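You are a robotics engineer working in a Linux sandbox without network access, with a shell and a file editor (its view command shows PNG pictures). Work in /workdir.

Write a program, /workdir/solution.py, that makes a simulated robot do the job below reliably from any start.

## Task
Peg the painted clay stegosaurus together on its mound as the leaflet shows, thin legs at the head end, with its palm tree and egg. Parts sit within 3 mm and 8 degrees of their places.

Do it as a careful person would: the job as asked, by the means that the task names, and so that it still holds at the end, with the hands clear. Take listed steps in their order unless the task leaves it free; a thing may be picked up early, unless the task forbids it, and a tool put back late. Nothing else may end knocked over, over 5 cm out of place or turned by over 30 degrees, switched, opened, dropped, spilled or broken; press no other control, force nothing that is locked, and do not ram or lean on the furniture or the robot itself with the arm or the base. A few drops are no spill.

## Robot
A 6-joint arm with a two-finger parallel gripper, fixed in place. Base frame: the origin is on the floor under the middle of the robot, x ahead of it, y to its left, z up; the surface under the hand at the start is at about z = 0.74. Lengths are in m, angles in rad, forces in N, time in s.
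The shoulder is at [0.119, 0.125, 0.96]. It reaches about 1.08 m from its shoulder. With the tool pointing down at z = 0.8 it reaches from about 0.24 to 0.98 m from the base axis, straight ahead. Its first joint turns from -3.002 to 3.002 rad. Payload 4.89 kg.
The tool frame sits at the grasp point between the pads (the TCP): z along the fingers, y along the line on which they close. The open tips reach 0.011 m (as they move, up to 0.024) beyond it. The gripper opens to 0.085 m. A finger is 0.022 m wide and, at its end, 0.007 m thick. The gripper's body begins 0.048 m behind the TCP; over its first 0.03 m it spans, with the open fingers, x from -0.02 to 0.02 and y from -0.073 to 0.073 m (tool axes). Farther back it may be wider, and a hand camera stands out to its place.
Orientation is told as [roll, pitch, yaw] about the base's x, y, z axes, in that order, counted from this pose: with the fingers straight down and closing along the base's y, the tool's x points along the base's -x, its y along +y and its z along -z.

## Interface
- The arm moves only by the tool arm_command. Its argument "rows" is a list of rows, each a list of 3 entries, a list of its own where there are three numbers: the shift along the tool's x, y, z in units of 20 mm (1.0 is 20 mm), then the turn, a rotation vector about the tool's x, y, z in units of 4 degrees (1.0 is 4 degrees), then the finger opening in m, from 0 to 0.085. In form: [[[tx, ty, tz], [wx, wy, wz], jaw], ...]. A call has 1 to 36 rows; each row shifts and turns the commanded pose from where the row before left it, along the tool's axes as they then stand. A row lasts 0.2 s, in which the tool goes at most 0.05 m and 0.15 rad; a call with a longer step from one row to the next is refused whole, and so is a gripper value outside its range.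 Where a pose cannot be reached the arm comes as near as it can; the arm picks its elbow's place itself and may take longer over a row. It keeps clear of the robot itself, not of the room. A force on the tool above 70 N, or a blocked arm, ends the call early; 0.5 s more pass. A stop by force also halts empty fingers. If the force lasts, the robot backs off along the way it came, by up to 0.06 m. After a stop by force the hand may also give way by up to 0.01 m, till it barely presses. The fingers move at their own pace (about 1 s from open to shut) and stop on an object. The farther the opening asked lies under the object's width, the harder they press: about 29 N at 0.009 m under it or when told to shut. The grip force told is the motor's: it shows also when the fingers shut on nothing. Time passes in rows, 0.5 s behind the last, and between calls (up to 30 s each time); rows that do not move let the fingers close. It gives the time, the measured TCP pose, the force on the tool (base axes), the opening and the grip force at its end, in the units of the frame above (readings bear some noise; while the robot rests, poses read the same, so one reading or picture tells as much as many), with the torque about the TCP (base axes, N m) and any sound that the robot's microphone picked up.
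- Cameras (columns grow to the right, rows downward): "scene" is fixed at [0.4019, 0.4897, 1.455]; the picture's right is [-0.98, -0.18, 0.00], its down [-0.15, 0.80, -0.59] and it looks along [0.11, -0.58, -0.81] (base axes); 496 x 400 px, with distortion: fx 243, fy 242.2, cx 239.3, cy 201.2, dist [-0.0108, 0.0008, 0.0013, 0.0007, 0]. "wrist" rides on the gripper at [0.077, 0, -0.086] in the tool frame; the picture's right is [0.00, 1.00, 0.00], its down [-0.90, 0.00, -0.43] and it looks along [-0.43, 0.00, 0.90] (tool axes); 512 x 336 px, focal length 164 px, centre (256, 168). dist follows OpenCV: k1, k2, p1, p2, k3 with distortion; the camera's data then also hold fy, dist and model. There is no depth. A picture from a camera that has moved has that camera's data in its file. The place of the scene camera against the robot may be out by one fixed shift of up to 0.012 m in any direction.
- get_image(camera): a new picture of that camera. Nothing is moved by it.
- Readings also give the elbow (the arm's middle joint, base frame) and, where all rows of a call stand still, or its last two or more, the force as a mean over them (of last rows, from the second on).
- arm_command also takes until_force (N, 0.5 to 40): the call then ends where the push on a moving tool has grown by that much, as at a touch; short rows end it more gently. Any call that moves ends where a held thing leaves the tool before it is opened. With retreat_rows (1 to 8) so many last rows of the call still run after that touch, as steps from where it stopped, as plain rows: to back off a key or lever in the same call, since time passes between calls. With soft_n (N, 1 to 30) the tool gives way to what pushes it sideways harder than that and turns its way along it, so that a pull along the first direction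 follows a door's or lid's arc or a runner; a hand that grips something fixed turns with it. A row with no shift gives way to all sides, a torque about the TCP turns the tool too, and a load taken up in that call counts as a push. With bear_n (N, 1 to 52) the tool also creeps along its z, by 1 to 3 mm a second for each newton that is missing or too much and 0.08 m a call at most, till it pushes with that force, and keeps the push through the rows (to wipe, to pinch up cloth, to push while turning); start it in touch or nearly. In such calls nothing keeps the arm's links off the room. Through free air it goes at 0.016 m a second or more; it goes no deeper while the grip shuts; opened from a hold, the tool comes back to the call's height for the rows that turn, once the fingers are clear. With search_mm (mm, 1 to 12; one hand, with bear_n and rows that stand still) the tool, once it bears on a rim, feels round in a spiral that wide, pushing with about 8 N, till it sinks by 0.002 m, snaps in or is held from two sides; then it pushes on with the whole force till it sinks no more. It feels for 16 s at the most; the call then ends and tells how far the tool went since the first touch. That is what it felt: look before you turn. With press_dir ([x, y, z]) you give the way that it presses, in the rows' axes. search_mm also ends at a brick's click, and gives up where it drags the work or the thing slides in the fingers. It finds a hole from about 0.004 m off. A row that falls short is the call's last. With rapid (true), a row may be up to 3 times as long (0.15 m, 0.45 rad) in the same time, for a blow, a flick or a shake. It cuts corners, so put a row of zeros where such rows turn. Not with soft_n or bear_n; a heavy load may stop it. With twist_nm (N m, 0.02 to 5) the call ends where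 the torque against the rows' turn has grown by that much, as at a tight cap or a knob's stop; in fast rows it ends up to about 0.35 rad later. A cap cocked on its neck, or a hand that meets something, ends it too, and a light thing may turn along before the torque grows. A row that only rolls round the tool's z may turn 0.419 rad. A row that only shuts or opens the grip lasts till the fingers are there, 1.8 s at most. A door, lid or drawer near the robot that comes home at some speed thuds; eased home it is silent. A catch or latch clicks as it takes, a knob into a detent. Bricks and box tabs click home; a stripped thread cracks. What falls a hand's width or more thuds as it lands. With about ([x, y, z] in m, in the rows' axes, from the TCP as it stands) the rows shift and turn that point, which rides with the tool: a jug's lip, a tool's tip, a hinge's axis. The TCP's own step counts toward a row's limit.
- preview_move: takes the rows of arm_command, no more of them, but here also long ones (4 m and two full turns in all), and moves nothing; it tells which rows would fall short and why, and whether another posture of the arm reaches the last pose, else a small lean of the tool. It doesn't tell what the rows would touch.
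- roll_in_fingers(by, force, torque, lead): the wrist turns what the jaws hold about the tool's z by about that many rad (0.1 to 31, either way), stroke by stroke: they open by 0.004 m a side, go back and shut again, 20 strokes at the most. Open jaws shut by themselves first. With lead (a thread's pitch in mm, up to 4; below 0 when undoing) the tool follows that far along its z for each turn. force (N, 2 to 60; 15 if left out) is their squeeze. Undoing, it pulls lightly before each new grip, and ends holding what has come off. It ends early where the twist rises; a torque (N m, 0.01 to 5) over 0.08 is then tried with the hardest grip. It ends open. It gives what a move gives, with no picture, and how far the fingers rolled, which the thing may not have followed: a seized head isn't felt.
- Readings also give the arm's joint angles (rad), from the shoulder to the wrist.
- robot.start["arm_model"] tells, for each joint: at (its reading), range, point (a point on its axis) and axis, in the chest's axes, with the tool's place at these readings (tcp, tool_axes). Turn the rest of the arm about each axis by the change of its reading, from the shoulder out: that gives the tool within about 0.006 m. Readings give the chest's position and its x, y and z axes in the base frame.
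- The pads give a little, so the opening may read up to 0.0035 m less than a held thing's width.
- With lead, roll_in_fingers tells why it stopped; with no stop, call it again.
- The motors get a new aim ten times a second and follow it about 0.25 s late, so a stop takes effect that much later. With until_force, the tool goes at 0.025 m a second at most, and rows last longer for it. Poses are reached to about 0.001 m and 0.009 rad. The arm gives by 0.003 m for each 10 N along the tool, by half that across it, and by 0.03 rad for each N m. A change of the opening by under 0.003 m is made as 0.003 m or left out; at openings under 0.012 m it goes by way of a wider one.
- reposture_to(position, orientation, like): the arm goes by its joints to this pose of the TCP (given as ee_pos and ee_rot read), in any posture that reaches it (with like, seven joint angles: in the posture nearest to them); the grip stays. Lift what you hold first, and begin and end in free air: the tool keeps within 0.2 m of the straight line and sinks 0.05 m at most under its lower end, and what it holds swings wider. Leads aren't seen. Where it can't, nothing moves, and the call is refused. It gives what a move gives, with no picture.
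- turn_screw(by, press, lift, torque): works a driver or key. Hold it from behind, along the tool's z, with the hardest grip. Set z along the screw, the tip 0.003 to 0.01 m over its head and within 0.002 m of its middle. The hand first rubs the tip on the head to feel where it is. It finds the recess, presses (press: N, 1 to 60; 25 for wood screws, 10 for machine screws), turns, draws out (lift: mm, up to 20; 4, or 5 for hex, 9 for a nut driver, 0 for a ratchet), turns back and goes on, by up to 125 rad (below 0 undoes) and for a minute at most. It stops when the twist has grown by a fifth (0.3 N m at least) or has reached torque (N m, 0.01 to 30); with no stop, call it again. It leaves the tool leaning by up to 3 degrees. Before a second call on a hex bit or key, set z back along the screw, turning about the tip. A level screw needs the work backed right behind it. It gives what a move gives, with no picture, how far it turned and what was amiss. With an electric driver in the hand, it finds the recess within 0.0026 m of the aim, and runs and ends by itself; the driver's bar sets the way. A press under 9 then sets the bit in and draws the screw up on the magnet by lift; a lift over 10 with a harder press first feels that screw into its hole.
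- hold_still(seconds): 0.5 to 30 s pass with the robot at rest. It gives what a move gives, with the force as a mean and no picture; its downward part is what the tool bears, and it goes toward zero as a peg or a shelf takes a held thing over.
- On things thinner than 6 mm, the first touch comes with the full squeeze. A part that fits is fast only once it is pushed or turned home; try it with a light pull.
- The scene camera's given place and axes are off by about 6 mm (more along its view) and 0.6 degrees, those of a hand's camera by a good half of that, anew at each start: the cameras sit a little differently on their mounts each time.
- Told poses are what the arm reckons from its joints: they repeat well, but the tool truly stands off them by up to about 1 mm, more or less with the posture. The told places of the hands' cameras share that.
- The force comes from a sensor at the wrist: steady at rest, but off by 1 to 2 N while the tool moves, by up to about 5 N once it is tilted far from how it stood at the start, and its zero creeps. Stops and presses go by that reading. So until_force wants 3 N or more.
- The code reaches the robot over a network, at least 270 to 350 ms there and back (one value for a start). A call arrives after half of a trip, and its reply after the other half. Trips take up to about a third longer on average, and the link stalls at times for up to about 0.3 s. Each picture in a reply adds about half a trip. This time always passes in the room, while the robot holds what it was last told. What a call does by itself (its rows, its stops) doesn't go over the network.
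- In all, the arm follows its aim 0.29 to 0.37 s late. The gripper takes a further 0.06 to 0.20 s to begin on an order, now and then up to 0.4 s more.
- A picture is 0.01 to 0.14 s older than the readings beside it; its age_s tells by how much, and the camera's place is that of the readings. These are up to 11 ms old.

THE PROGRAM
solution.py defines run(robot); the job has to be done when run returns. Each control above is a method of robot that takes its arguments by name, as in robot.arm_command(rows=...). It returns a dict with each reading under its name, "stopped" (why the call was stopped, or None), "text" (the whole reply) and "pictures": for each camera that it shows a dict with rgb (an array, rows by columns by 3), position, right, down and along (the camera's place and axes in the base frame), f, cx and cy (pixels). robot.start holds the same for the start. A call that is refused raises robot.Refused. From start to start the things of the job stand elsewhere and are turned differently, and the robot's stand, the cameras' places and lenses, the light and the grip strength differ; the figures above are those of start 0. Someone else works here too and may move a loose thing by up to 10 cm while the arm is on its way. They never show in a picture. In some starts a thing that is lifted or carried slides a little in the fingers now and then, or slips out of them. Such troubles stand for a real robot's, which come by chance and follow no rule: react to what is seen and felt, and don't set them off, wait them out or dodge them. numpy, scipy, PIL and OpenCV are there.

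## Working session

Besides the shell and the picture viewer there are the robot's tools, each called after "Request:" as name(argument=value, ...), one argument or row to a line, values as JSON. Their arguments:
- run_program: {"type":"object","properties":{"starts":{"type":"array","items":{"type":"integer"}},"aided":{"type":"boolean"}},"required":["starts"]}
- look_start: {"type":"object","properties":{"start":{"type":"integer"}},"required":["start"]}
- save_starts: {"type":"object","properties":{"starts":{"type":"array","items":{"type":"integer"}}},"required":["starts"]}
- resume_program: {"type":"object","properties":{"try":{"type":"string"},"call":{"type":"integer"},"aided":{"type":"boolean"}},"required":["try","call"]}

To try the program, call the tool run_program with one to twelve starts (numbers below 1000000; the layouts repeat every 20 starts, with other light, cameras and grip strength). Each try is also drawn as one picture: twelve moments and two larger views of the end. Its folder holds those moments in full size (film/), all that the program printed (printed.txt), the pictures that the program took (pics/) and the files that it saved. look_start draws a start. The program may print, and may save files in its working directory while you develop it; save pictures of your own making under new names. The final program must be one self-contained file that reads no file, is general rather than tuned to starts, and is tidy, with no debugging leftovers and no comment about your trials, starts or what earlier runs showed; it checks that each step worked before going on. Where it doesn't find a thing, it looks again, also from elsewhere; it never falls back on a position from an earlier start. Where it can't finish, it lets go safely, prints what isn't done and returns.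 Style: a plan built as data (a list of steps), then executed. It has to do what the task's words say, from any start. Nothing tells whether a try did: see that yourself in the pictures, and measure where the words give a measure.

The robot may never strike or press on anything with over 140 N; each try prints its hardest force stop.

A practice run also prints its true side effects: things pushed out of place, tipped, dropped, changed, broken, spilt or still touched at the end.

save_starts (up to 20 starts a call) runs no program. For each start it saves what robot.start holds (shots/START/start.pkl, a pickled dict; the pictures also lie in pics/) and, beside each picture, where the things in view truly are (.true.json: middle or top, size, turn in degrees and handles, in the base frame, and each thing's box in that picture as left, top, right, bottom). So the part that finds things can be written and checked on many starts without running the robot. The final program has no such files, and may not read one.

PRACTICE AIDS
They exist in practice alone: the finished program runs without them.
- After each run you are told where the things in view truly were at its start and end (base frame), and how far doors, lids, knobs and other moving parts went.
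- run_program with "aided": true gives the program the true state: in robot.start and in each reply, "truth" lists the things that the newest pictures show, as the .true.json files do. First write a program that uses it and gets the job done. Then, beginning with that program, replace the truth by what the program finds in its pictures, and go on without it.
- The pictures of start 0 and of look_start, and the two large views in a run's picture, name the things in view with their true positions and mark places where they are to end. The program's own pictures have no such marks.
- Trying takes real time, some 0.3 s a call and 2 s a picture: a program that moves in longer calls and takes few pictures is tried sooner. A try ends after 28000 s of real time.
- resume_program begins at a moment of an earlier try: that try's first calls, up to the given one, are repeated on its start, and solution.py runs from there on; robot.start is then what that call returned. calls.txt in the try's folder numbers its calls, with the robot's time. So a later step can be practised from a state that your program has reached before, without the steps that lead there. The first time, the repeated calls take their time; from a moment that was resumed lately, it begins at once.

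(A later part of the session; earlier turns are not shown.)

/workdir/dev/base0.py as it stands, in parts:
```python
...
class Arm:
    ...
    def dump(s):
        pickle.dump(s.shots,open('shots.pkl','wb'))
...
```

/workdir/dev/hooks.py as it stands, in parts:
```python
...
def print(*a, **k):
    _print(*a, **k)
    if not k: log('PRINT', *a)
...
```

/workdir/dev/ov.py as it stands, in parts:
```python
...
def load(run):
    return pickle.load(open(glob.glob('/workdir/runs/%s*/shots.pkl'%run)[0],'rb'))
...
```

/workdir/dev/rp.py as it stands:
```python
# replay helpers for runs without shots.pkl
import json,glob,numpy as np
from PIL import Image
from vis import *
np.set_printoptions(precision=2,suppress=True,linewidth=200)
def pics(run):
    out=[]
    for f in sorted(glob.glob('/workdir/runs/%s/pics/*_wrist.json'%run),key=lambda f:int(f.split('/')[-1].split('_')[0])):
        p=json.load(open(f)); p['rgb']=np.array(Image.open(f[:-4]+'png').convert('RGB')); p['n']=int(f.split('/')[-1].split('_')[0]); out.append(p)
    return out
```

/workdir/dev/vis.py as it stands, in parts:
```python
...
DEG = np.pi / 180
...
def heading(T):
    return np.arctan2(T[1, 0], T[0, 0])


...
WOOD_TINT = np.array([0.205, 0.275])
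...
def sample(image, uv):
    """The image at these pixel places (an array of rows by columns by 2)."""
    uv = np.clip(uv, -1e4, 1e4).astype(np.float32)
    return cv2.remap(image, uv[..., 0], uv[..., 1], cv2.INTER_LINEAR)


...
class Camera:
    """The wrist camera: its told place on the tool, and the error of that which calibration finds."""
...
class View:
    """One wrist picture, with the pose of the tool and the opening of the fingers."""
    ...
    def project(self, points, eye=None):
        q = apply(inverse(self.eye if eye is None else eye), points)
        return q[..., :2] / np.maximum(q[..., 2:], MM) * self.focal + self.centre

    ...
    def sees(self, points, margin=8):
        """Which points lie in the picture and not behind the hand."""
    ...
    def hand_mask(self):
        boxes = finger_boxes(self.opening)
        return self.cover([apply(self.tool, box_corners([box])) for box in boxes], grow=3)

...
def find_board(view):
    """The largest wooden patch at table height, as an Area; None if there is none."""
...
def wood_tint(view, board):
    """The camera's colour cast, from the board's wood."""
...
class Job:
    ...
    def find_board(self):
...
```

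View /workdir/dev/x.png

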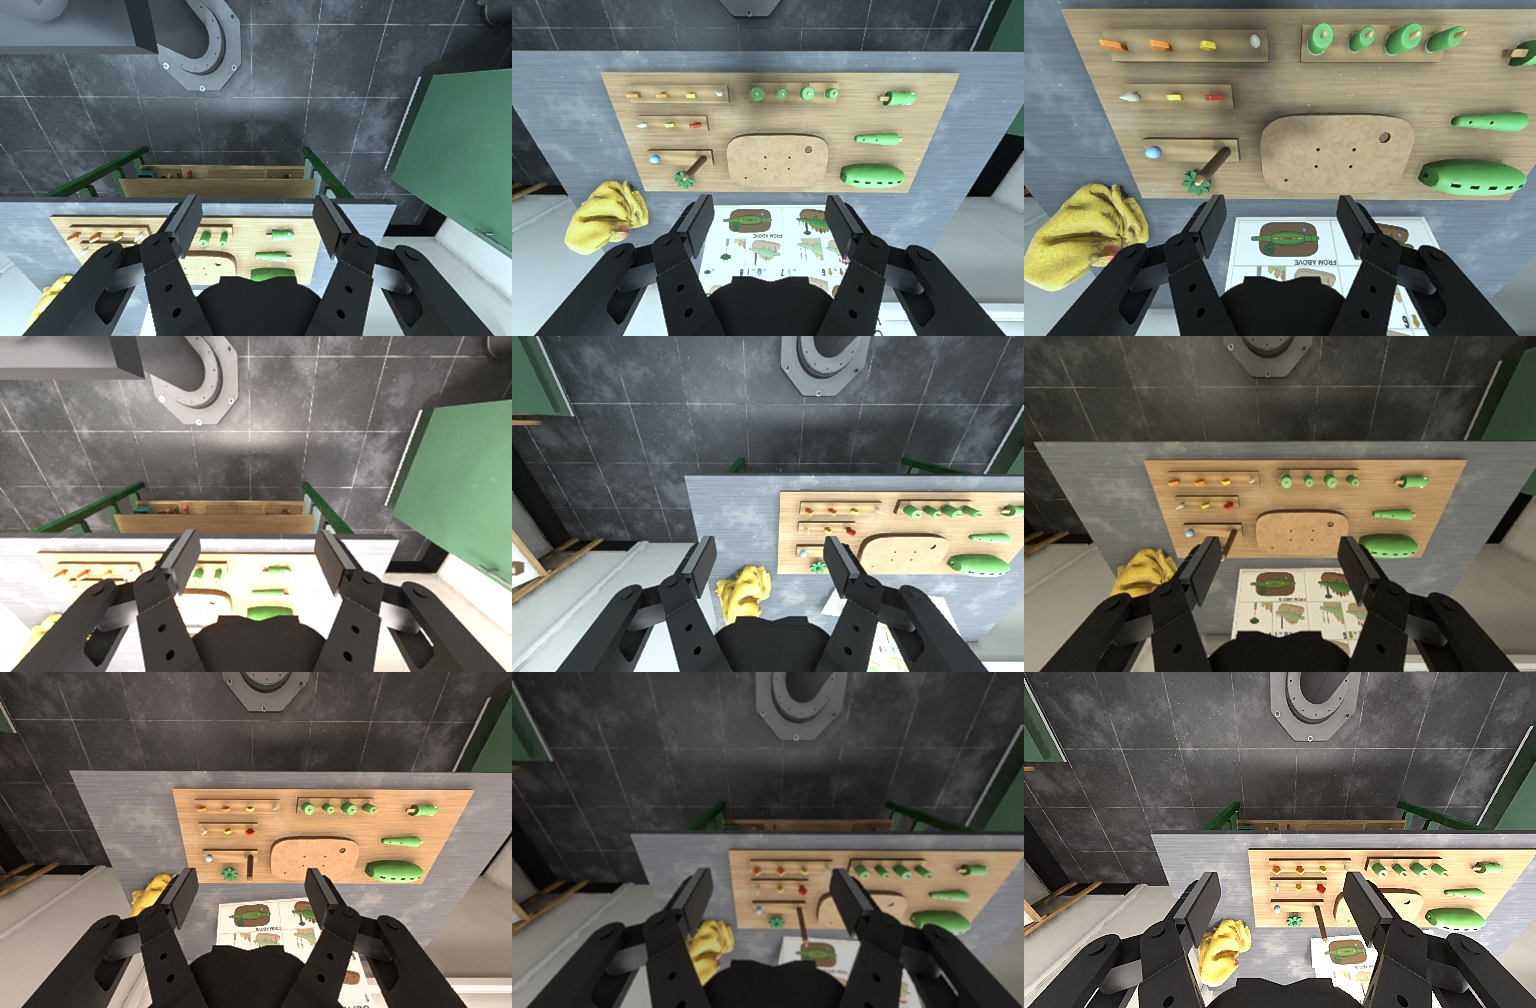

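```bash
cd /workdir/dev && cat > t33.py <<'E'
import pickle,sys
from rp import *
mount=pickle.load(open('/workdir/runs/023_start42/shots.pkl','rb'))[0]['cam'][0]
pts=np.array([[x,y,.752] for x in np.arange(.545,.832,.004) for y in np.arange(-.25,.49,.004)])
for run in sys.argv[1:]:
    P=pics(run); print(run,len(P))
    for p in P[:16]+P[16::12]:
        v=View(p,Camera(mount),.085)
        ok=v.sees(pts); uv=v.project(pts[ok])
        ch=sample(v.chroma,uv[None])[0]; br=sample(v.bright,uv[None])[0]
        g=v.rgb[290:330,215:300].reshape(-1,3).mean(0)
        print('  ',p['n'],np.round(p['position'],2),'wood',np.median(ch,0)-WOOD_TINT,int(np.median(br)),'palm',g,np.log((g[:2]+6)/(g[1:]+6)),'mean',v.rgb.reshape(-1,3).mean(0))
E
python t33.py 025_start102 025_start103
```

```text
025_start102 258
   0 [0.22 0.31 1.09] wood [-0.21 -0.11] 236 palm [32.91 37.73 39.52] [-0.12 -0.04] mean [ 90.47 105.02 105.27]
   2 [0.57 0.1  1.15] wood [-0.15 -0.09] 203 palm [28.92 33.46 35.06] [-0.12 -0.04] mean [121.83 132.58 128.34]
   5 [0.63 0.09 1.03] wood [-0.14 -0.07] 177 palm [21.64 24.69 24.83] [-0.1 -0. ] mean [127.58 131.14 114.3 ]
   7 [0.63 0.03 1.03] wood [-0.14 -0.07] 171 palm [20.63 23.53 23.81] [-0.1  -0.01] mean [122.63 126.58 110.76]
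   9 [ 0.63 -0.03  1.03] wood [-0.14 -0.07] 168 palm [20.68 23.58 23.84] [-0.1  -0.01] mean [116.71 121.45 108.4 ]
   12 [ 0.63 -0.1   1.03] wood [-0.14 -0.07] 164 palm [20.71 23.78 24.39] [-0.11 -0.02] mean [111.78 116.93 107.39]
   14 [ 0.63 -0.16  1.03] wood [-0.14 -0.07] 165 palm [22.11 25.73 26.86] [-0.12 -0.04] mean [107.55 112.73 105.43]
   17 [0.74 0.07 0.94] wood [-0.14 -0.07] 147 palm [26.78 27.92 25.93] [-0.03  0.06] mean [101.32 105.69  94.38]
   19 [0.74 0.01 0.94] wood [-0.15 -0.07] 158 palm [23.88 24.31 21.3 ] [-0.01  0.1 ] mean [100.16 106.37  96.99]
   22 [0.62 0.12 0.91] wood [-0.14 -0.07] 163 palm [22.97 22.73 18.  ] [0.01 0.18] mean [119.4  121.8  107.55]
   24 [0.69 0.12 0.94] wood [-0.14 -0.07] 144 palm [20.94 21.97 19.49] [-0.04  0.09] mean [104.08 105.14  90.72]
   27 [0.74 0.24 0.94] wood [-0.14 -0.07] 159 palm [36.08 40.03 39.81] [-0.09  0.  ] mean [114.43 121.39 112.18]
   29 [0.74 0.17 0.94] wood [-0.13 -0.07] 155 palm [39.48 44.17 45.96] [-0.1  -0.04] mean [110.32 115.08 104.13]
   32 [0.63 0.09 1.03] wood [-0.14 -0.07] 175 palm [21.34 24.39 24.5 ] [-0.11 -0.  ] mean [126.43 130.07 113.51]
   34 [0.63 0.03 1.03] wood [-0.14 -0.07] 168 palm [19.97 22.83 23.16] [-0.1  -0.01] mean [120.27 124.24 108.9 ]
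   36 [ 0.63 -0.03  1.03] wood [-0.14 -0.07] 174 palm [21.69 24.67 24.98] [-0.1  -0.01] mean [120.63 125.57 112.21]
   39 [ 0.63 -0.1   1.03] wood [-0.14 -0.07] 168 palm [21.55 24.65 25.29] [-0.11 -0.02] mean [114.26 119.57 109.91]
   70 [0.49 0.24 0.94] wood [-0.15 -0.07] 171 palm [14.16 17.35 17.79] [-0.15 -0.02] mean [93.4  99.25 92.62]
   99 [ 0.64 -0.16  1.  ] wood [-0.14 -0.08] 170 palm [23.4  26.92 27.8 ] [-0.11 -0.03] mean [113.34 117.64 108.75]
   138 [ 0.63 -0.1   1.03] wood [-0.14 -0.08] 178 palm [23.52 26.82 27.5 ] [-0.11 -0.02] mean [121.84 127.51 116.95]
   174 [ 0.76 -0.27  0.96] wood [-0.14 -0.07] 146 palm [21.89 24.74 24.08] [-0.1   0.02] mean [101.5  105.05  90.06]
   211 [ 0.75 -0.12  0.96] wood [-0.14 -0.07] 129 palm [30.17 31.7  29.68] [-0.04  0.05] mean [ 97.84 106.31 100.53]
   236 [ 0.63 -0.16  1.  ] wood [-0.14 -0.08] 169 palm [23.83 27.37 28.3 ] [-0.11 -0.03] mean [114.3  118.66 109.6 ]
   272 [ 0.63 -0.03  1.  ] wood [-0.14 -0.08] 167 palm [20.44 23.1  23.04] [-0.1  0. ] mean [118.69 121.43 105.97]
   307 [0.63 0.09 1.  ] wood [-0.14 -0.07] 162 palm [19.25 21.82 21.73] [-0.1  0. ] mean [118.13 119.97 102.09]
   342 [0.63 0.03 1.03] wood [-0.14 -0.07] 170 palm [20.5  23.35 23.66] [-0.1  -0.01] mean [122.14 125.96 110.41]
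   377 [ 0.63 -0.1   1.03] wood [-0.14 -0.07] 164 palm [20.97 24.02 24.64] [-0.11 -0.02] mean [112.54 117.8  108.2 ]
   411 [ 0.76 -0.27  0.96] wood [-0.14 -0.06] 146 palm [21.89 24.75 24.03] [-0.1   0.02] mean [101.77 105.28  90.17]
   446 [ 0.76 -0.12  0.96] wood [-0.14 -0.07] 139 palm [33.42 35.06 32.93] [-0.04  0.05] mean [105.8  114.83 108.63]
   471 [ 0.64 -0.16  1.  ] wood [-0.14 -0.07] 158 palm [21.41 24.71 25.57] [-0.11 -0.03] mean [106.23 110.35 101.93]
   505 [ 0.64 -0.03  1.  ] wood [-0.14 -0.08] 163 palm [19.56 22.24 22.18] [-0.1  0. ] mean [115.33 118.06 103.05]
   539 [0.63 0.09 1.  ] wood [-0.14 -0.07] 169 palm [20.58 23.26 23.13] [-0.1  0. ] mean [122.9  124.88 106.34]
   574 [0.63 0.03 1.03] wood [-0.14 -0.07] 164 palm [19.46 22.19 22.49] [-0.1  -0.01] mean [117.57 121.38 106.55]
   609 [ 0.63 -0.1   1.03] wood [-0.14 -0.07] 169 palm [21.79 24.94 25.57] [-0.11 -0.02] mean [116.16 121.6  111.65]
   643 [ 0.75 -0.27  0.96] wood [-0.14 -0.06] 146 palm [21.87 24.75 24.04] [-0.1   0.02] mean [101.92 105.44  90.18]
   678 [ 0.76 -0.12  0.96] wood [-0.14 -0.07] 130 palm [30.37 31.89 29.92] [-0.04  0.05] mean [ 97.82 106.24 100.44]
   702 [ 0.63 -0.16  1.  ] wood [-0.14 -0.08] 165 palm [22.85 26.24 27.17] [-0.11 -0.03] mean [111.04 115.31 106.52]
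025_start103 98
   0 [ 0.41 -0.26  1.11] wood [-0.03  0.02] 235 palm [36.53 34.47 31.6 ] [0.05 0.07] mean [104.73  98.3   86.56]
   2 [0.57 0.1  1.15] wood [-0.01  0.02] 248 palm [36.23 33.63 29.94] [0.06 0.1 ] mean [145.07 134.59 116.12]
   5 [ 0.63 -0.18  1.03] wood [0.01 0.04] 229 palm [33.35 30.79 27.37] [0.07 0.1 ] mean [143.98 127.73 106.33]
   7 [ 0.63 -0.03  1.03] wood [0.01 0.03] 224 palm [29.78 26.62 22.67] [0.09 0.13] mean [154.14 135.96 107.81]
   10 [0.64 0.12 1.03] wood [0.01 0.04] 224 palm [28.81 26.06 21.98] [0.08 0.14] mean [158.86 138.54 107.54]
   12 [0.64 0.27 1.03] wood [0.01 0.04] 209 palm [26.96 24.44 20.6 ] [0.08 0.14] mean [141.06 125.75 101.96]
   15 [0.64 0.42 1.03] wood [0.01 0.04] 212 palm [27.44 25.82 21.92] [0.05 0.13] mean [133.96 123.22 102.16]
   18 [0.74 0.07 0.92] wood [0.02 0.04] 193 palm [36.87 30.42 23.39] [0.16 0.21] mean [135.33 117.9   93.77]
   20 [0.74 0.01 0.94] wood [0.01 0.03] 231 palm [38.48 31.3  23.13] [0.18 0.25] mean [146.12 132.57 110.24]
   23 [0.62 0.12 0.91] wood [0.02 0.03] 209 palm [31.35 24.67 16.05] [0.2  0.33] mean [150.42 129.94 101.78]
   25 [0.68 0.12 0.92] wood [0.02 0.04] 200 palm [32.97 27.31 20.47] [0.16 0.23] mean [146.24 123.59  94.5 ]
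   28 [0.74 0.24 0.94] wood [0.02 0.04] 195 palm [48.24 43.93 38.31] [0.08 0.12] mean [137.48 123.7  101.33]
   30 [0.74 0.17 0.92] wood [0.02 0.04] 200 palm [56.81 52.44 48.04] [0.07 0.08] mean [145.78 127.44 102.04]
   33 [0.5  0.13 0.93] wood [0.01 0.04] 204 palm [19.22 17.77 15.59] [0.06 0.1 ] mean [114.43 101.26  81.02]
   36 [0.5  0.13 0.88] wood [0.01 0.04] 165 palm [16.89 15.53 13.48] [0.06 0.1 ] mean [101.54  89.59  71.8 ]
   41 [0.68 0.15 0.91] wood [0.02 0.04] 186 palm [24.52 20.37 15.14] [0.15 0.22] mean [137.92 117.65  89.65]
   50 [0.68 0.15 0.94] wood [0.01 0.04] 218 palm [30.43 25.98 19.91] [0.13 0.21] mean [161.28 139.43 107.75]
   107 [0.65 0.09 0.94] wood [0.01 0.04] 193 palm [25.08 21.46 16.92] [0.12 0.18] mean [146.96 123.98  93.03]
   161 [0.6  0.45 0.96] wood [0.   0.03] 227 palm [34.54 31.89 27.59] [0.07 0.12] mean [127.94 117.02 100.44]
   202 [0.74 0.25 1.  ] wood [-0.01  0.02] 198 palm [57.18 53.82 50.49] [0.05 0.06] mean [151.4  140.54 121.1 ]
   255 [0.74 0.17 1.01] wood [0.   0.03] 161 palm [49.6  46.74 43.51] [0.05 0.06] mean [131.78 122.58 102.64]
   307 [ 0.64 -0.11  0.88] wood [0.02 0.05] 210 palm [53.4  48.25 43.24] [0.09 0.1 ] mean [139.72 120.27  92.66]
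   359 [0.78 0.11 1.01] wood [0.01 0.04] 181 palm [53.56 51.03 47.37] [0.04 0.07] mean [142.83 133.03 111.45]
```

```bash
cd /workdir/dev && cat > t34.py <<'E'
import pickle,sys,os
from rp import *
mount=pickle.load(open('/workdir/runs/023_start42/shots.pkl','rb'))[0]['cam'][0]
pts=np.array([[x,y,.752] for x in np.arange(.545,.832,.004) for y in np.arange(-.25,.49,.004)])
seen=set(); out={}
for run in sorted(os.listdir('/workdir/runs'),reverse=True):
    n,s=run.split('_start')
    if int(n)<11 or s in seen: continue
    fs=sorted(glob.glob('/workdir/runs/%s/pics/*_wrist.json'%run),key=lambda f:int(f.split('/')[-1].split('_')[0]))[1:13]
    P=[]
    for f in fs:
        p=json.load(open(f)); p['rgb']=np.array(Image.open(f[:-4]+'png').convert('RGB')); P.append(p)
    if len(P)<12 or abs(P[0]['position'][2]-1.146)>.02: continue
    seen.add(s); out[run]=P
pickle.dump((mount,out),open('surveys.pkl','wb'))
for run,P in out.items():
    V=[View(p,Camera(mount),.085) for p in P]
    def wood(v):
        ok=v.sees(pts); uv=v.project(pts[ok]); ch=sample(v.chroma,uv[None])[0]; br=sample(v.bright,uv[None])[0]
        return np.median(ch[br<245],0)-WOOD_TINT,int(np.median(br))
    v=V[0]; b=find_board(v); hand=np.median(v.chroma[(v.hand_mask()>0)&(v.bright<70)],0)
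    true=np.median([wood(u)[0] for u in V[1:6]],0)
    print(run,'scan',true,'over',wood_tint(v,b)-true,wood(v)[1],'hand',hand-true,'board',np.round(b.frame[:2,3],3),np.round(b.half_size,3),'%.1f'%(heading(b.frame)/DEG))
E
python t34.py
```

```text
025_start111 scan [-0.    0.01] over [-0. -0.] 255 hand [0.04 0.05] board [0.69 0.12] [0.15 0.37] 0.0
025_start110 scan [-0.01  0.01] over [-0.   -0.01] 208 hand [0.04 0.05] board [0.69 0.12] [0.15 0.37] 0.0
025_start109 scan [0.01 0.01] over [ 0.   -0.01] 196 hand [0.04 0.05] board [0.69 0.12] [0.15 0.37] 0.0
025_start108 scan [-0.03  0.01] over [ 0. -0.] 208 hand [0.03 0.04] board [0.69 0.12] [0.15 0.38] 0.5
025_start107 scan [-0.03 -0.02] over [-0.   -0.01] 215 hand [0.03 0.05] board [0.69 0.12] [0.15 0.38] -0.5
025_start106 scan [ 0.   -0.01] over [ 0.   -0.01] 193 hand [0.03 0.04] board [0.68 0.12] [0.15 0.38] -0.4
025_start105 scan [0.06 0.05] over [-0.   -0.01] 201 hand [0.05 0.05] board [0.69 0.12] [0.15 0.38] 0.0
025_start104 scan [-0.01  0.02] over [ 0. -0.] 194 hand [0.04 0.05] board [0.68 0.12] [0.15 0.38] 0.0
025_start103 scan [0.01 0.04] over [ 0. -0.] 248 hand [0.05 0.05] board [0.69 0.12] [0.15 0.38] -0.5
025_start102 scan [-0.14 -0.07] over [0.06 0.04] 203 hand [0.01 0.03] board [ 0.69 -0.04] [0.14 0.21] 0.0
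025_start101 scan [-0.03 -0.02] over [-0. -0.] 190 hand [0.03 0.04] board [0.68 0.12] [0.15 0.38] 0.0
025_start100 scan [0.01 0.02] over [-0.   -0.01] 248 hand [0.04 0.05] board [0.69 0.12] [0.15 0.38] 0.0
024_start4 scan [0.05 0.02] over [-0.01 -0.01] 229 hand [0.05 0.05] board [0.69 0.12] [0.15 0.37] 0.0
024_start3 scan [0.01 0.02] over [-0.   -0.01] 209 hand [0.04 0.04] board [0.69 0.12] [0.15 0.38] 0.0
024_start2 scan [-0.01 -0.02] over [-0. -0.] 201 hand [0.03 0.03] board [0.69 0.12] [0.15 0.38] -0.5
024_start1 scan [0.01 0.01] over [-0.   -0.01] 191 hand [0.03 0.03] board [0.69 0.11] [0.15 0.38] 0.0
024_start0 scan [-0.01  0.02] over [-0.   -0.01] 228 hand [0.04 0.05] board [0.69 0.12] [0.15 0.38] 0.0
023_start53 scan [-0.   -0.01] over [-0.   -0.01] 219 hand [0.04 0.04] board [0.69 0.11] [0.15 0.38] 0.0
023_start52 scan [0.   0.02] over [-0.01 -0.01] 207 hand [0.04 0.05] board [0.69 0.13] [0.15 0.38] 0.5
023_start51 scan [-0.   -0.03] over [-0. -0.] 249 hand [0.04 0.04] board [0.69 0.12] [0.15 0.38] 0.0
023_start50 scan [0.01 0.01] over [-0.   -0.01] 170 hand [0.04 0.03] board [0.69 0.12] [0.15 0.38] 0.0
023_start49 scan [0.02 0.06] over [ 0.   -0.01] 196 hand [0.05 0.05] board [0.69 0.12] [0.15 0.38] 0.0
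023_start48 scan [-0.04 -0.02] over [-0. -0.] 197 hand [0.03 0.04] board [0.69 0.12] [0.15 0.38] 0.0
023_start47 scan [-0.03 -0.02] over [-0. -0.] 212 hand [0.03 0.04] board [0.69 0.12] [0.15 0.38] 0.0
023_start46 scan [-0.07 -0.09] over [0.   0.01] 178 hand [0.02 0.02] board [0.69 0.12] [0.15 0.38] 0.0
023_start45 scan [-0.03 -0.03] over [-0.   -0.01] 205 hand [0.03 0.04] board [0.69 0.12] [0.15 0.37] 0.0
023_start44 scan [0.06 0.07] over [-0.   -0.01] 229 hand [0.05 0.05] board [0.69 0.12] [0.15 0.38] 0.0
023_start43 scan [-0.01  0.01] over [-0.   -0.01] 217 hand [0.04 0.04] board [0.69 0.12] [0.15 0.38] 0.0
023_start42 scan [0.01 0.03] over [-0.   -0.01] 204 hand [0.04 0.04] board [0.69 0.12] [0.15 0.39] -0.4
022_start16 scan [-0.04 -0.03] over [-0.   -0.01] 202 hand [0.02 0.03] board [0.69 0.12] [0.15 0.38] 0.0
022_start15 scan [0.03 0.03] over [-0.   -0.01] 199 hand [0.04 0.05] board [0.69 0.12] [0.15 0.38] 0.0
022_start14 scan [-0.02  0.01] over [-0. -0.] 226 hand [0.04 0.04] board [0.69 0.13] [0.15 0.38] 0.0
022_start11 scan [-0.01  0.01] over [-0.   -0.01] 238 hand [0.03 0.04] board [0.69 0.12] [0.15 0.38] 0.0
022_start10 scan [-0.01  0.05] over [-0.01 -0.01] 237 hand [0.04 0.05] board [0.69 0.12] [0.15 0.38] 0.0
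021_start8 scan [0.02 0.04] over [-0.01 -0.02] 214 hand [0.04 0.05] board [0.69 0.12] [0.15 0.38] 0.0
021_start13 scan [0.02 0.06] over [-0.   -0.01] 249 hand [0.05 0.05] board [0.69 0.12] [0.15 0.38] 0.0
021_start12 scan [-0.01 -0.01] over [-0.01 -0.01] 237 hand [0.04 0.05] board [0.69 0.12] [0.15 0.37] 0.0
020_start7 scan [-0.04 -0.01] over [ 0.   -0.01] 218 hand [0.03 0.05] board [0.69 0.12] [0.15 0.39] 0.0
020_start6 scan [-0.01 -0.05] over [-0.01 -0.01] 221 hand [0.03 0.04] board [0.69 0.12] [0.15 0.38] 0.0
020_start5 scan [-0.01 -0.02] over [ 0. -0.] 199 hand [0.04 0.05] board [0.69 0.12] [0.15 0.38] 0.0
015_start37 scan [ 0.03 -0.  ] over [-0.   -0.01] 190 hand [0.04 0.04] board [0.69 0.12] [0.15 0.38] 0.0
015_start36 scan [0.02 0.04] over [-0.   -0.01] 205 hand [0.04 0.05] board [0.69 0.12] [0.15 0.38] 0.0
015_start35 scan [-0.02  0.03] over [-0.   -0.01] 192 hand [0.04 0.05] board [0.68 0.12] [0.15 0.38] 0.0
014_start33 scan [-0.05 -0.02] over [-0.   -0.01] 218 hand [0.03 0.04] board [0.68 0.12] [0.15 0.38] 0.0
014_start28 scan [-0.01 -0.01] over [-0.01 -0.02] 223 hand [0.03 0.03] board [0.69 0.12] [0.15 0.37] -0.4
013_start34 scan [ 0.01 -0.  ] over [-0.   -0.01] 213 hand [0.04 0.04] board [0.69 0.12] [0.15 0.38] 0.0
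013_start32 scan [0.01 0.04] over [-0. -0.] 250 hand [0.04 0.04] board [0.69 0.12] [0.15 0.37] 0.0
013_start31 scan [-0.02 -0.  ] over [-0. -0.] 190 hand [0.03 0.03] board [0.69 0.12] [0.15 0.39] 0.0
013_start30 scan [-0.03  0.01] over [-0.01 -0.01] 219 hand [0.04 0.05] board [0.69 0.12] [0.15 0.38] 0.0
013_start29 scan [-0.01  0.01] over [-0.   -0.01] 240 hand [0.03 0.04] board [0.69 0.12] [0.15 0.38] 0.0
013_start27 scan [-0.04 -0.03] over [-0.   -0.01] 209 hand [0.03 0.04] board [0.68 0.12] [0.15 0.38] 0.0
013_start26 scan [-0.05 -0.05] over [-0. -0.] 208 hand [0.03 0.04] board [0.69 0.12] [0.15 0.38] 0.0
013_start25 scan [-0.02  0.02] over [ 0. -0.] 207 hand [0.04 0.05] board [0.68 0.12] [0.15 0.38] 0.0
013_start24 scan [-0.02 -0.01] over [-0.   -0.01] 225 hand [0.04 0.05] board [0.69 0.12] [0.15 0.38] 0.0
013_start23 scan [-0.02  0.  ] over [-0.   -0.01] 207 hand [0.03 0.04] board [0.69 0.12] [0.15 0.38] 0.0
012_start41 scan [0.   0.03] over [-0.01 -0.02] 207 hand [0.03 0.04] board [0.69 0.12] [0.15 0.38] 0.5
012_start21 scan [0.02 0.04] over [ 0.   -0.01] 203 hand [0.04 0.05] board [0.69 0.12] [0.15 0.38] 0.0
012_start19 scan [0.02 0.02] over [-0.01 -0.01] 236 hand [0.05 0.05] board [0.68 0.12] [0.15 0.38] 0.0
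012_start18 scan [0.   0.03] over [ 0.   -0.01] 207 hand [0.04 0.05] board [0.68 0.12] [0.15 0.38] -0.4
012_start17 scan [0.01 0.01] over [-0.   -0.01] 237 hand [0.04 0.04] board [0.68 0.13] [0.15 0.38] 0.0
011_start9 scan [-0.02 -0.02] over [ 0.   -0.01] 215 hand [0.04 0.04] board [0.68 0.12] [0.15 0.38] 0.5
```

```bash
cd /workdir && python - <<'E'
import sys; sys.path.insert(0,'dev')
from ed import *
print(open('dev/ed.py').read())
E
cat runs/025_start106/printed.txt; head -c 1500 runs/025_start106/calls.txt; echo; wc -l runs/025_start106/calls.txt; cat src/h_ways.py
```

```text
def sub(f,a,b):
    f='/workdir/'+f; s=open(f).read(); assert a in s,(f,a); open(f,'w').write(s.replace(a,b))
def cut(f,a,b,new):
    f='/workdir/'+f; s=open(f).read(); i=s.index(a); j=s.index(b,i) if b else len(s); open(f,'w').write(s[:i]+new+s[j:])

tail: the tail was not where it had been seen
The stegosaurus is complete.
1 2.8 s arm_command
2 3.1 s get_image
3 8.1 s arm_command
4 8.5 s get_image
5 10.8 s arm_command
6 11.2 s get_image
7 13.5 s arm_command
8 13.9 s get_image
9 16.3 s arm_command
10 16.6 s get_image
11 19.1 s arm_command
12 19.4 s get_image
13 29.2 s arm_command
14 29.6 s get_image
15 32.7 s arm_command
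16 33.0 s get_image
17 37.8 s arm_command
18 38.1 s get_image
19 41.0 s arm_command
20 41.4 s get_image
21 46.3 s arm_command
22 46.7 s get_image
23 49.6 s arm_command
24 49.9 s get_image
25 60.6 s arm_command
26 61.0 s get_image
27 65.5 s arm_command
28 65.9 s get_image
29 67.9 s arm_command
30 71.7 s arm_command
31 72.1 s get_image
32 74.1 s arm_command
33 76.2 s arm_command
34 77.7 s arm_command
35 79.5 s arm_command
36 81.0 s arm_command
37 82.4 s arm_command
38 84.8 s arm_command
39 85.1 s get_image
40 88.8 s arm_command
41 89.1 s get_image
42 93.7 s arm_command
43 94.1 s get_image
44 96.1 s arm_command
45 99.8 s arm_command
46 100.2 s get_image
47 102.2 s arm_command
48 104.3 s arm_command
49 105.9 s arm_command
50 107.7 s arm_command
51 109.0 s arm_command
52 111.4 s arm_command
53 111.8 s get_image
54 115.6 s arm_command
55 115.9 s get_image
56 120.5 s arm_command
57 120.9 s get_image
58 122.7 s arm_command
59 127.1 s arm_command
60 127.4 s get_image
61 129.4 s arm_command
62 131.6 s arm_command
63 133.2 s arm_command
64 135.0 s arm_command
65 136.6 s arm_command
66 138.9 s arm_command
67 139.3 s get_image
68 142.7 s arm_command
69 143.1 s get_image
70 147.6 s arm_comman
328 runs/025_start106/calls.txt
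# ---------------------------------------------------------------------------------------------
# Choosing how to hold a part
# ---------------------------------------------------------------------------------------------

# The tool's pose on a part, the part's point between the pads, and its width there.
Grasp = namedtuple("Grasp", "pose point width")

# A way to do a step: the grasp, the part's turn on its seat, and its skew on entering.
Way = namedtuple("Way", "grasp spin skew")


def pick_opening(grasp):
    return min(grasp.width + 15 * MM, WIDE_OPEN)


def release_opening(grasp):
    return max(grasp.width + 8 * MM, 16 * MM)


def crowding(gaps):
    """What it costs to have the hand this near to things and to the ground."""
    if gaps.min() < 0.5 * MM:
        return np.inf
    return np.maximum(np.array([5.5, 2.5]) - gaps / MM, 0) @ (0.7, 1.5)


def upright_grasps(kind):
    """Grasps of a standing part, each with a cost: upright and central ones are cheapest.

    The camera has to look at a peg that sticks out sideways.
    """
    yaws = np.arange(0, 360, {0: 15, 8: 45}.get(kind.symmetry, 180)) * DEG
    pegs = [piece.points.mean(0) for piece in kind.pieces if piece.paint == "peg"]
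    for yaw, pitch, slide, higher in product(yaws, (0, -8, 8, -16, 16, -24, 24), (0, -3, 3), (0, 1.5)):
        tool = (tool_pose(kind.grip_point + Z * higher * MM, yaw, pitch * DEG)
                @ pose((slide * MM, 0, kind.overlap - tip_reach(kind.width))))
        if not kind.rolls or all((peg - kind.grip_point) @ tool[:3, 0] > 0 for peg in pegs):
            yield abs(pitch) / 8 + abs(slide) / 3 + higher / 2, Grasp(tool, kind.grip_point, kind.width)


def entry(scene, step, way, left):
    """The part's pose on its way in, with this much left to go."""
    skew = way.skew * ramp(left, step.depth - 7 * MM, step.depth - 2 * MM)
    return scene.seat(step) @ pose(-step.way * left) @ turn(Z * skew, step.tip) @ turn(Z * way.spin)


def choose_skew(scene, step):
    """The least skew with which a part passes its neighbours on a level way in."""
    if not step.level:
        return 0.0
    points = scene.obstacles(host=scene.fixed[step.host]).points

    def gap(skew):
        poses = [entry(scene, step, Way(None, 0.0, skew), left) for left in np.linspace(0, step.hover, 10)]
        return min(min(step.kind.gap(apply(inverse(T), points)) for T in poses), 3 * MM)

    return max(np.array([0, 3, -3, 6, -6, 8, -8]) * DEG, key=gap)


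def choose_way(scene, step, part, grasps, spins=None):
    """The cheapest grasp that leaves the hand room both where the part is and where it goes; None if none does."""
    kind, seat = step.kind, scene.seat(step)
    obstacles = scene.obstacles(but=[part], host=scene.fixed[step.host])
    if spins is None:
        count = kind.symmetry or (4 if part.standing else 12)
        spins = np.arange(count) * 2 * np.pi / count + (0 if kind.symmetry else heading(inverse(seat) @ part.pose))
    options = []
    for (cost, grasp), spin in product(grasps, spins):
        there, here = seat @ pose(-step.way * step.short) @ turn(Z * spin) @ grasp.pose, part.pose @ grasp.pose
        (yaw, lean), (first_yaw, _) = yaw_and_lean(there), yaw_and_lean(here)
        if max(abs(yaw), abs(first_yaw)) < MAX_YAW and np.linalg.norm(lean) < MAX_LEAN:
            cost += (3 if part.standing else 0.3) * abs(yaw - first_yaw) + 0.3 * abs(yaw) + 0.01 * yaw
            cost += 0.8 * abs(np.sin(2 * (yaw - heading(seat)))) + 8 * ramp(np.linalg.norm(lean), 0.5, 1.1) ** 2
            options.append((cost, grasp, spin, here, there))
    least, best = np.inf, None
    for cost, grasp, spin, here, there in sorted(options, key=lambda option: option[0]):
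        if cost > least:
            break
        if reachable(here) and reachable(there):
            total = cost + crowding(obstacles.gaps(there, hand_boxes(release_opening(grasp))))
            if total < least:
                total += crowding(obstacles.gaps(here, hand_boxes(pick_opening(grasp))))
            if total < least:
                least, best = total, Way(grasp, spin, 0.0)
    return best


# ---------------------------------------------------------------------------------------------
# Choosing how to set a fallen part upright
# ---------------------------------------------------------------------------------------------

# How far a lying part's grip point may lie inside the pads, in mm from their tips and from their lower sides.
INSETS = [(6, 11), (4, 11), (4, 7), (4, 4), (2.7, 11), (2.7, 2.7), (2, 11), (2, 2), (1.5, 1.5)]


def holds(kind):
    """Where the fingers can close on a part: a cost, the point between them, their line and the width."""
    axis = X if kind.rolls else Z
    angles = np.arange(0, 360, 15 if kind.rolls else {0: 15, 2: 90, 8: 45}[kind.symmetry]) * DEG
    alongs = (0, -0.3, 0.3) if kind.radius > 0.035 else (0, -0.9) if kind.symmetry == 2 else [0]
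    for along, angle in product(alongs, angles):
        ring = kind.skin[abs((kind.skin - kind.grip_point) @ axis - along * kind.radius) < 4.5 * MM]
        closing = apply(turn(axis * angle), Y)
        reach = ring @ closing
        near, far = ring[reach < reach.min() + 0.5 * MM].mean(0), ring[reach > reach.max() - 0.5 * MM].mean(0)
        askew = abs((far - near) @ np.cross(axis, closing)) if kind.rolls else 0.0
        if askew < 9 * MM:
            yield 3 * abs(along) + askew / (4 * MM), (near + far) / 2, closing, np.ptp(reach)
    if kind.stand and kind.radius < 0.035:
        for closing in (Z, -Z):
            yield 8, kind.middle, closing, np.ptp(kind.points[:, 2])


def low_grasps(scene, part):
    """Grasps of a part that lies any way up, as deep as the ground lets the fingers go, each with a cost."""
    obstacles = scene.obstacles(but=[part])
    pitches = range(-20, 21, 10) if part.kind.rolls else range(-60, 61, 5)
    for (cost, point, closing, width), pitch in product(holds(part.kind), pitches):
        across = part.pose[:3, :3] @ closing
        if abs(across[2]) > 0.55:
            continue
        down = -unit(Z - across * across[2])
        aimed = pose(apply(part.pose, point), np.c_[np.cross(across, down), across, down]) @ turn(Y * pitch * DEG)
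        boxes = np.concatenate([hand_boxes(pick_opening(Grasp(None, point, width))), finger_boxes(width)])
        for tip, side in INSETS if reachable(aimed) else []:
            tool = aimed @ pose((np.sign(aimed[2, 0]) * (11 - side) * MM, 0, tip * MM - tip_reach(width)))
            if (side == 11 or abs(pitch) > 15) and obstacles.gaps(tool, boxes).min() > 0.8 * MM:
                yield (cost + (pitch / 30) ** 2 + 8 * across[2] ** 2 + 6 / tip + 2 / side,
                       Grasp(inverse(part.pose) @ tool, point, width))
                break


def free_places(scene, part):
    """Places on the board with much room around them, the best first."""
    points = np.vstack([apply(thing.pose, thing.kind.skin[::4]) for thing in scene.things(but=[part])])
    places = scene.board.points[10::20, 10::20].reshape(-1, 3)
    to_edge = (scene.board.half_size - abs(apply(inverse(scene.board.frame), places)[:, :2])).min(1)
    room = np.minimum(np.linalg.norm(places[:, None, :2] - points[:, :2], axis=2).min(1), to_edge + 0.01)
    merit = np.minimum(room, part.kind.radius + 0.04) - 0.03 * np.linalg.norm(places - ARM_BASE, axis=1)
    return [places[index] for index in np.argsort(-merit)[:12] if room[index] > 0.6 * part.kind.radius]


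def needs_rolling(part):
    return part.kind in (HEAD, TAIL) and abs(roll_of(part.pose)) > 40 * DEG


def rests(scene, part, grasps, yaw):
    """Grasps, each with a pose on the board at which to leave the part; yaw is the heading that is wanted.

    It is left as upright as the hand allows, flat if it stands only in a hole, and as it lay if it has to be rolled.
    """
    kind, options = part.kind, []
    wanted = roll_of(part.pose) if needs_rolling(part) else 0.0
    for (cost, grasp), angle in product(grasps, np.arange(-175, 181, 5) * DEG):
        closing = grasp.pose[:3, 1]
        T = turn(X * angle) if kind.rolls else turn(swing(closing, X)) @ turn(closing * angle)
        steepness = -(T @ grasp.pose)[2, 2]
        if steepness > np.cos(MAX_LEAN):
            foot, middle = lowest(T, kind.points), apply(T, kind.middle)
            fall = max(foot - lowest(T @ grasp.pose, box_corners(hand_boxes(release_opening(grasp)))) + MM, 0)
            miss = (middle[2] - foot) / (0.5 * MM) if kind.stand else abs(angle - wanted) / (4 * DEG)
            T = shifted(T, -middle * (1, 1, 0) + Z * (fall - foot))
            options.append((cost + miss + fall / (3 * MM) - steepness, grasp, T))
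    obstacles, places = scene.obstacles(but=[part]), free_places(scene, part)
    for _, grasp, T in sorted(options, key=lambda option: option[0])[:30]:
        for turned, place in product((0, 45, -45, 90, -90, 180), places):
            rest = flat_pose(*place, yaw + turned * DEG) @ T
            over = shifted(rest @ grasp.pose, Z * 8 * MM)
            held = Thing(kind, inverse(grasp.pose))
            if reachable(over) and obstacles.gaps(over, hand_boxes(release_opening(grasp)), held).min() > 7 * MM:
                yield grasp, rest


def choose_stroke(scene, part):
    """Where the shut fingers begin and end a stroke that rolls a head or tail toward its belly; None without room."""
    kind, roll = part.kind, roll_of(part.pose)
    middle, radius = apply(part.pose, kind.grip_point), kind.width / 2
    if not needs_rolling(part) or abs(middle[2] - radius - scene.floor) > 6 * MM:
        return None
    obstacles = scene.obstacles(but=[part])
    for sign in (-np.sign(roll), np.sign(roll))[:2 if abs(roll) > 160 * DEG else 1]:
        way = sign * unit(np.cross(part.pose[:3, 0], Z))
        yaw = (np.arctan2(way[1], way[0]) + np.pi / 2) % np.pi - np.pi / 2
        start = tool_pose(middle - way * 8 * MM + Z * (radius + tip_reach(0)), yaw)
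        end = shifted(start, way * 2 * radius * min(abs(roll), 70 * DEG))
        rolled = [shifted(part.pose, way * share * (radius * abs(roll) + 5 * MM) + Z * 5 * MM) for share in (0.5, 1)]
        if all(reachable(tool) and scene.board.holds(apply(T, kind.middle), -0.02)
               and obstacles.gaps(tool, hand_boxes(0), Thing(kind, inverse(tool) @ T)).min() > 2 * MM
               for tool, T in zip((start, end), rolled)):
            return start, end
    return None


def shove_starts(part, way):
    """Poses of the shut fingers behind a part that is to be pushed this way, each with its gap to the part."""
    skin, left = apply(part.pose, part.kind.skin), np.cross(Z, way)
    along, across = (skin - part.middle) @ way, (skin - part.middle) @ left
    for lean, aside, quarter, behind in product((0, 15, 30), (0, -9, 9), (np.pi / 2, 0), (11, 15, 19)):
        yaw = (np.arctan2(way[1], way[0]) + quarter + np.pi / 2) % np.pi - np.pi / 2
        tool = turn(left * lean * DEG) @ tool_pose(Z * tip_reach(0), yaw)
        back = along[abs(across - aside * MM) < 11 * MM].min()
        tool = shifted(tool, part.middle + way * (back - behind * MM) + left * aside * MM)
        height = skin[:, 2].min() + 2.5 * MM - lowest(tool, box_corners(finger_boxes(0)))
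        yield shifted(tool, Z * height), (behind - 9) * MM


def choose_shove(scene, part):
    """Where the shut fingers begin and end a push that takes a hemmed-in part to more room; None if none does."""
    kind, shares = part.kind, np.linspace(0, 1, 6)
    others, everything = scene.obstacles(but=[part]), scene.obstacles()
    points = np.vstack([others.points, others.ground_points])
    points = points[points[:, 2] > lowest(part.pose, kind.points) + 2 * MM]

    def crowd(shift):
        return np.exp(-np.linalg.norm((points - part.middle - shift)[:, :2], axis=1) / 0.02).sum()

    def slides_freely(shift):
        gaps = [kind.gap(apply(inverse(part.pose), points - shift * share)) for share in shares]
        levels = scene.ground_level(part.middle + np.outer(shares, shift), -kind.radius)
        return min(gaps) > min(gaps[0], 0) - MM and np.ptp(levels) == 0

    shifts = [apply(turn(Z * angle * DEG), X * length) for angle in range(0, 360, 15) for length in (0.025, 0.05)]
    for shift in sorted(shifts, key=crowd):
        if crowd(shift) < 0.9 * crowd(0) and slides_freely(shift):
            for start, gap in shove_starts(part, unit(shift)):
                tools = [shifted(start, (shift + unit(shift) * gap) * share) for share in shares]
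                if everything.gaps(start, hand_boxes(0)).min() > 1.5 * MM and all(
                        reachable(tool) and others.gaps(tool, hand_boxes(0)).min() > MM for tool in tools):
                    return start, tools[-1]
    return None
```

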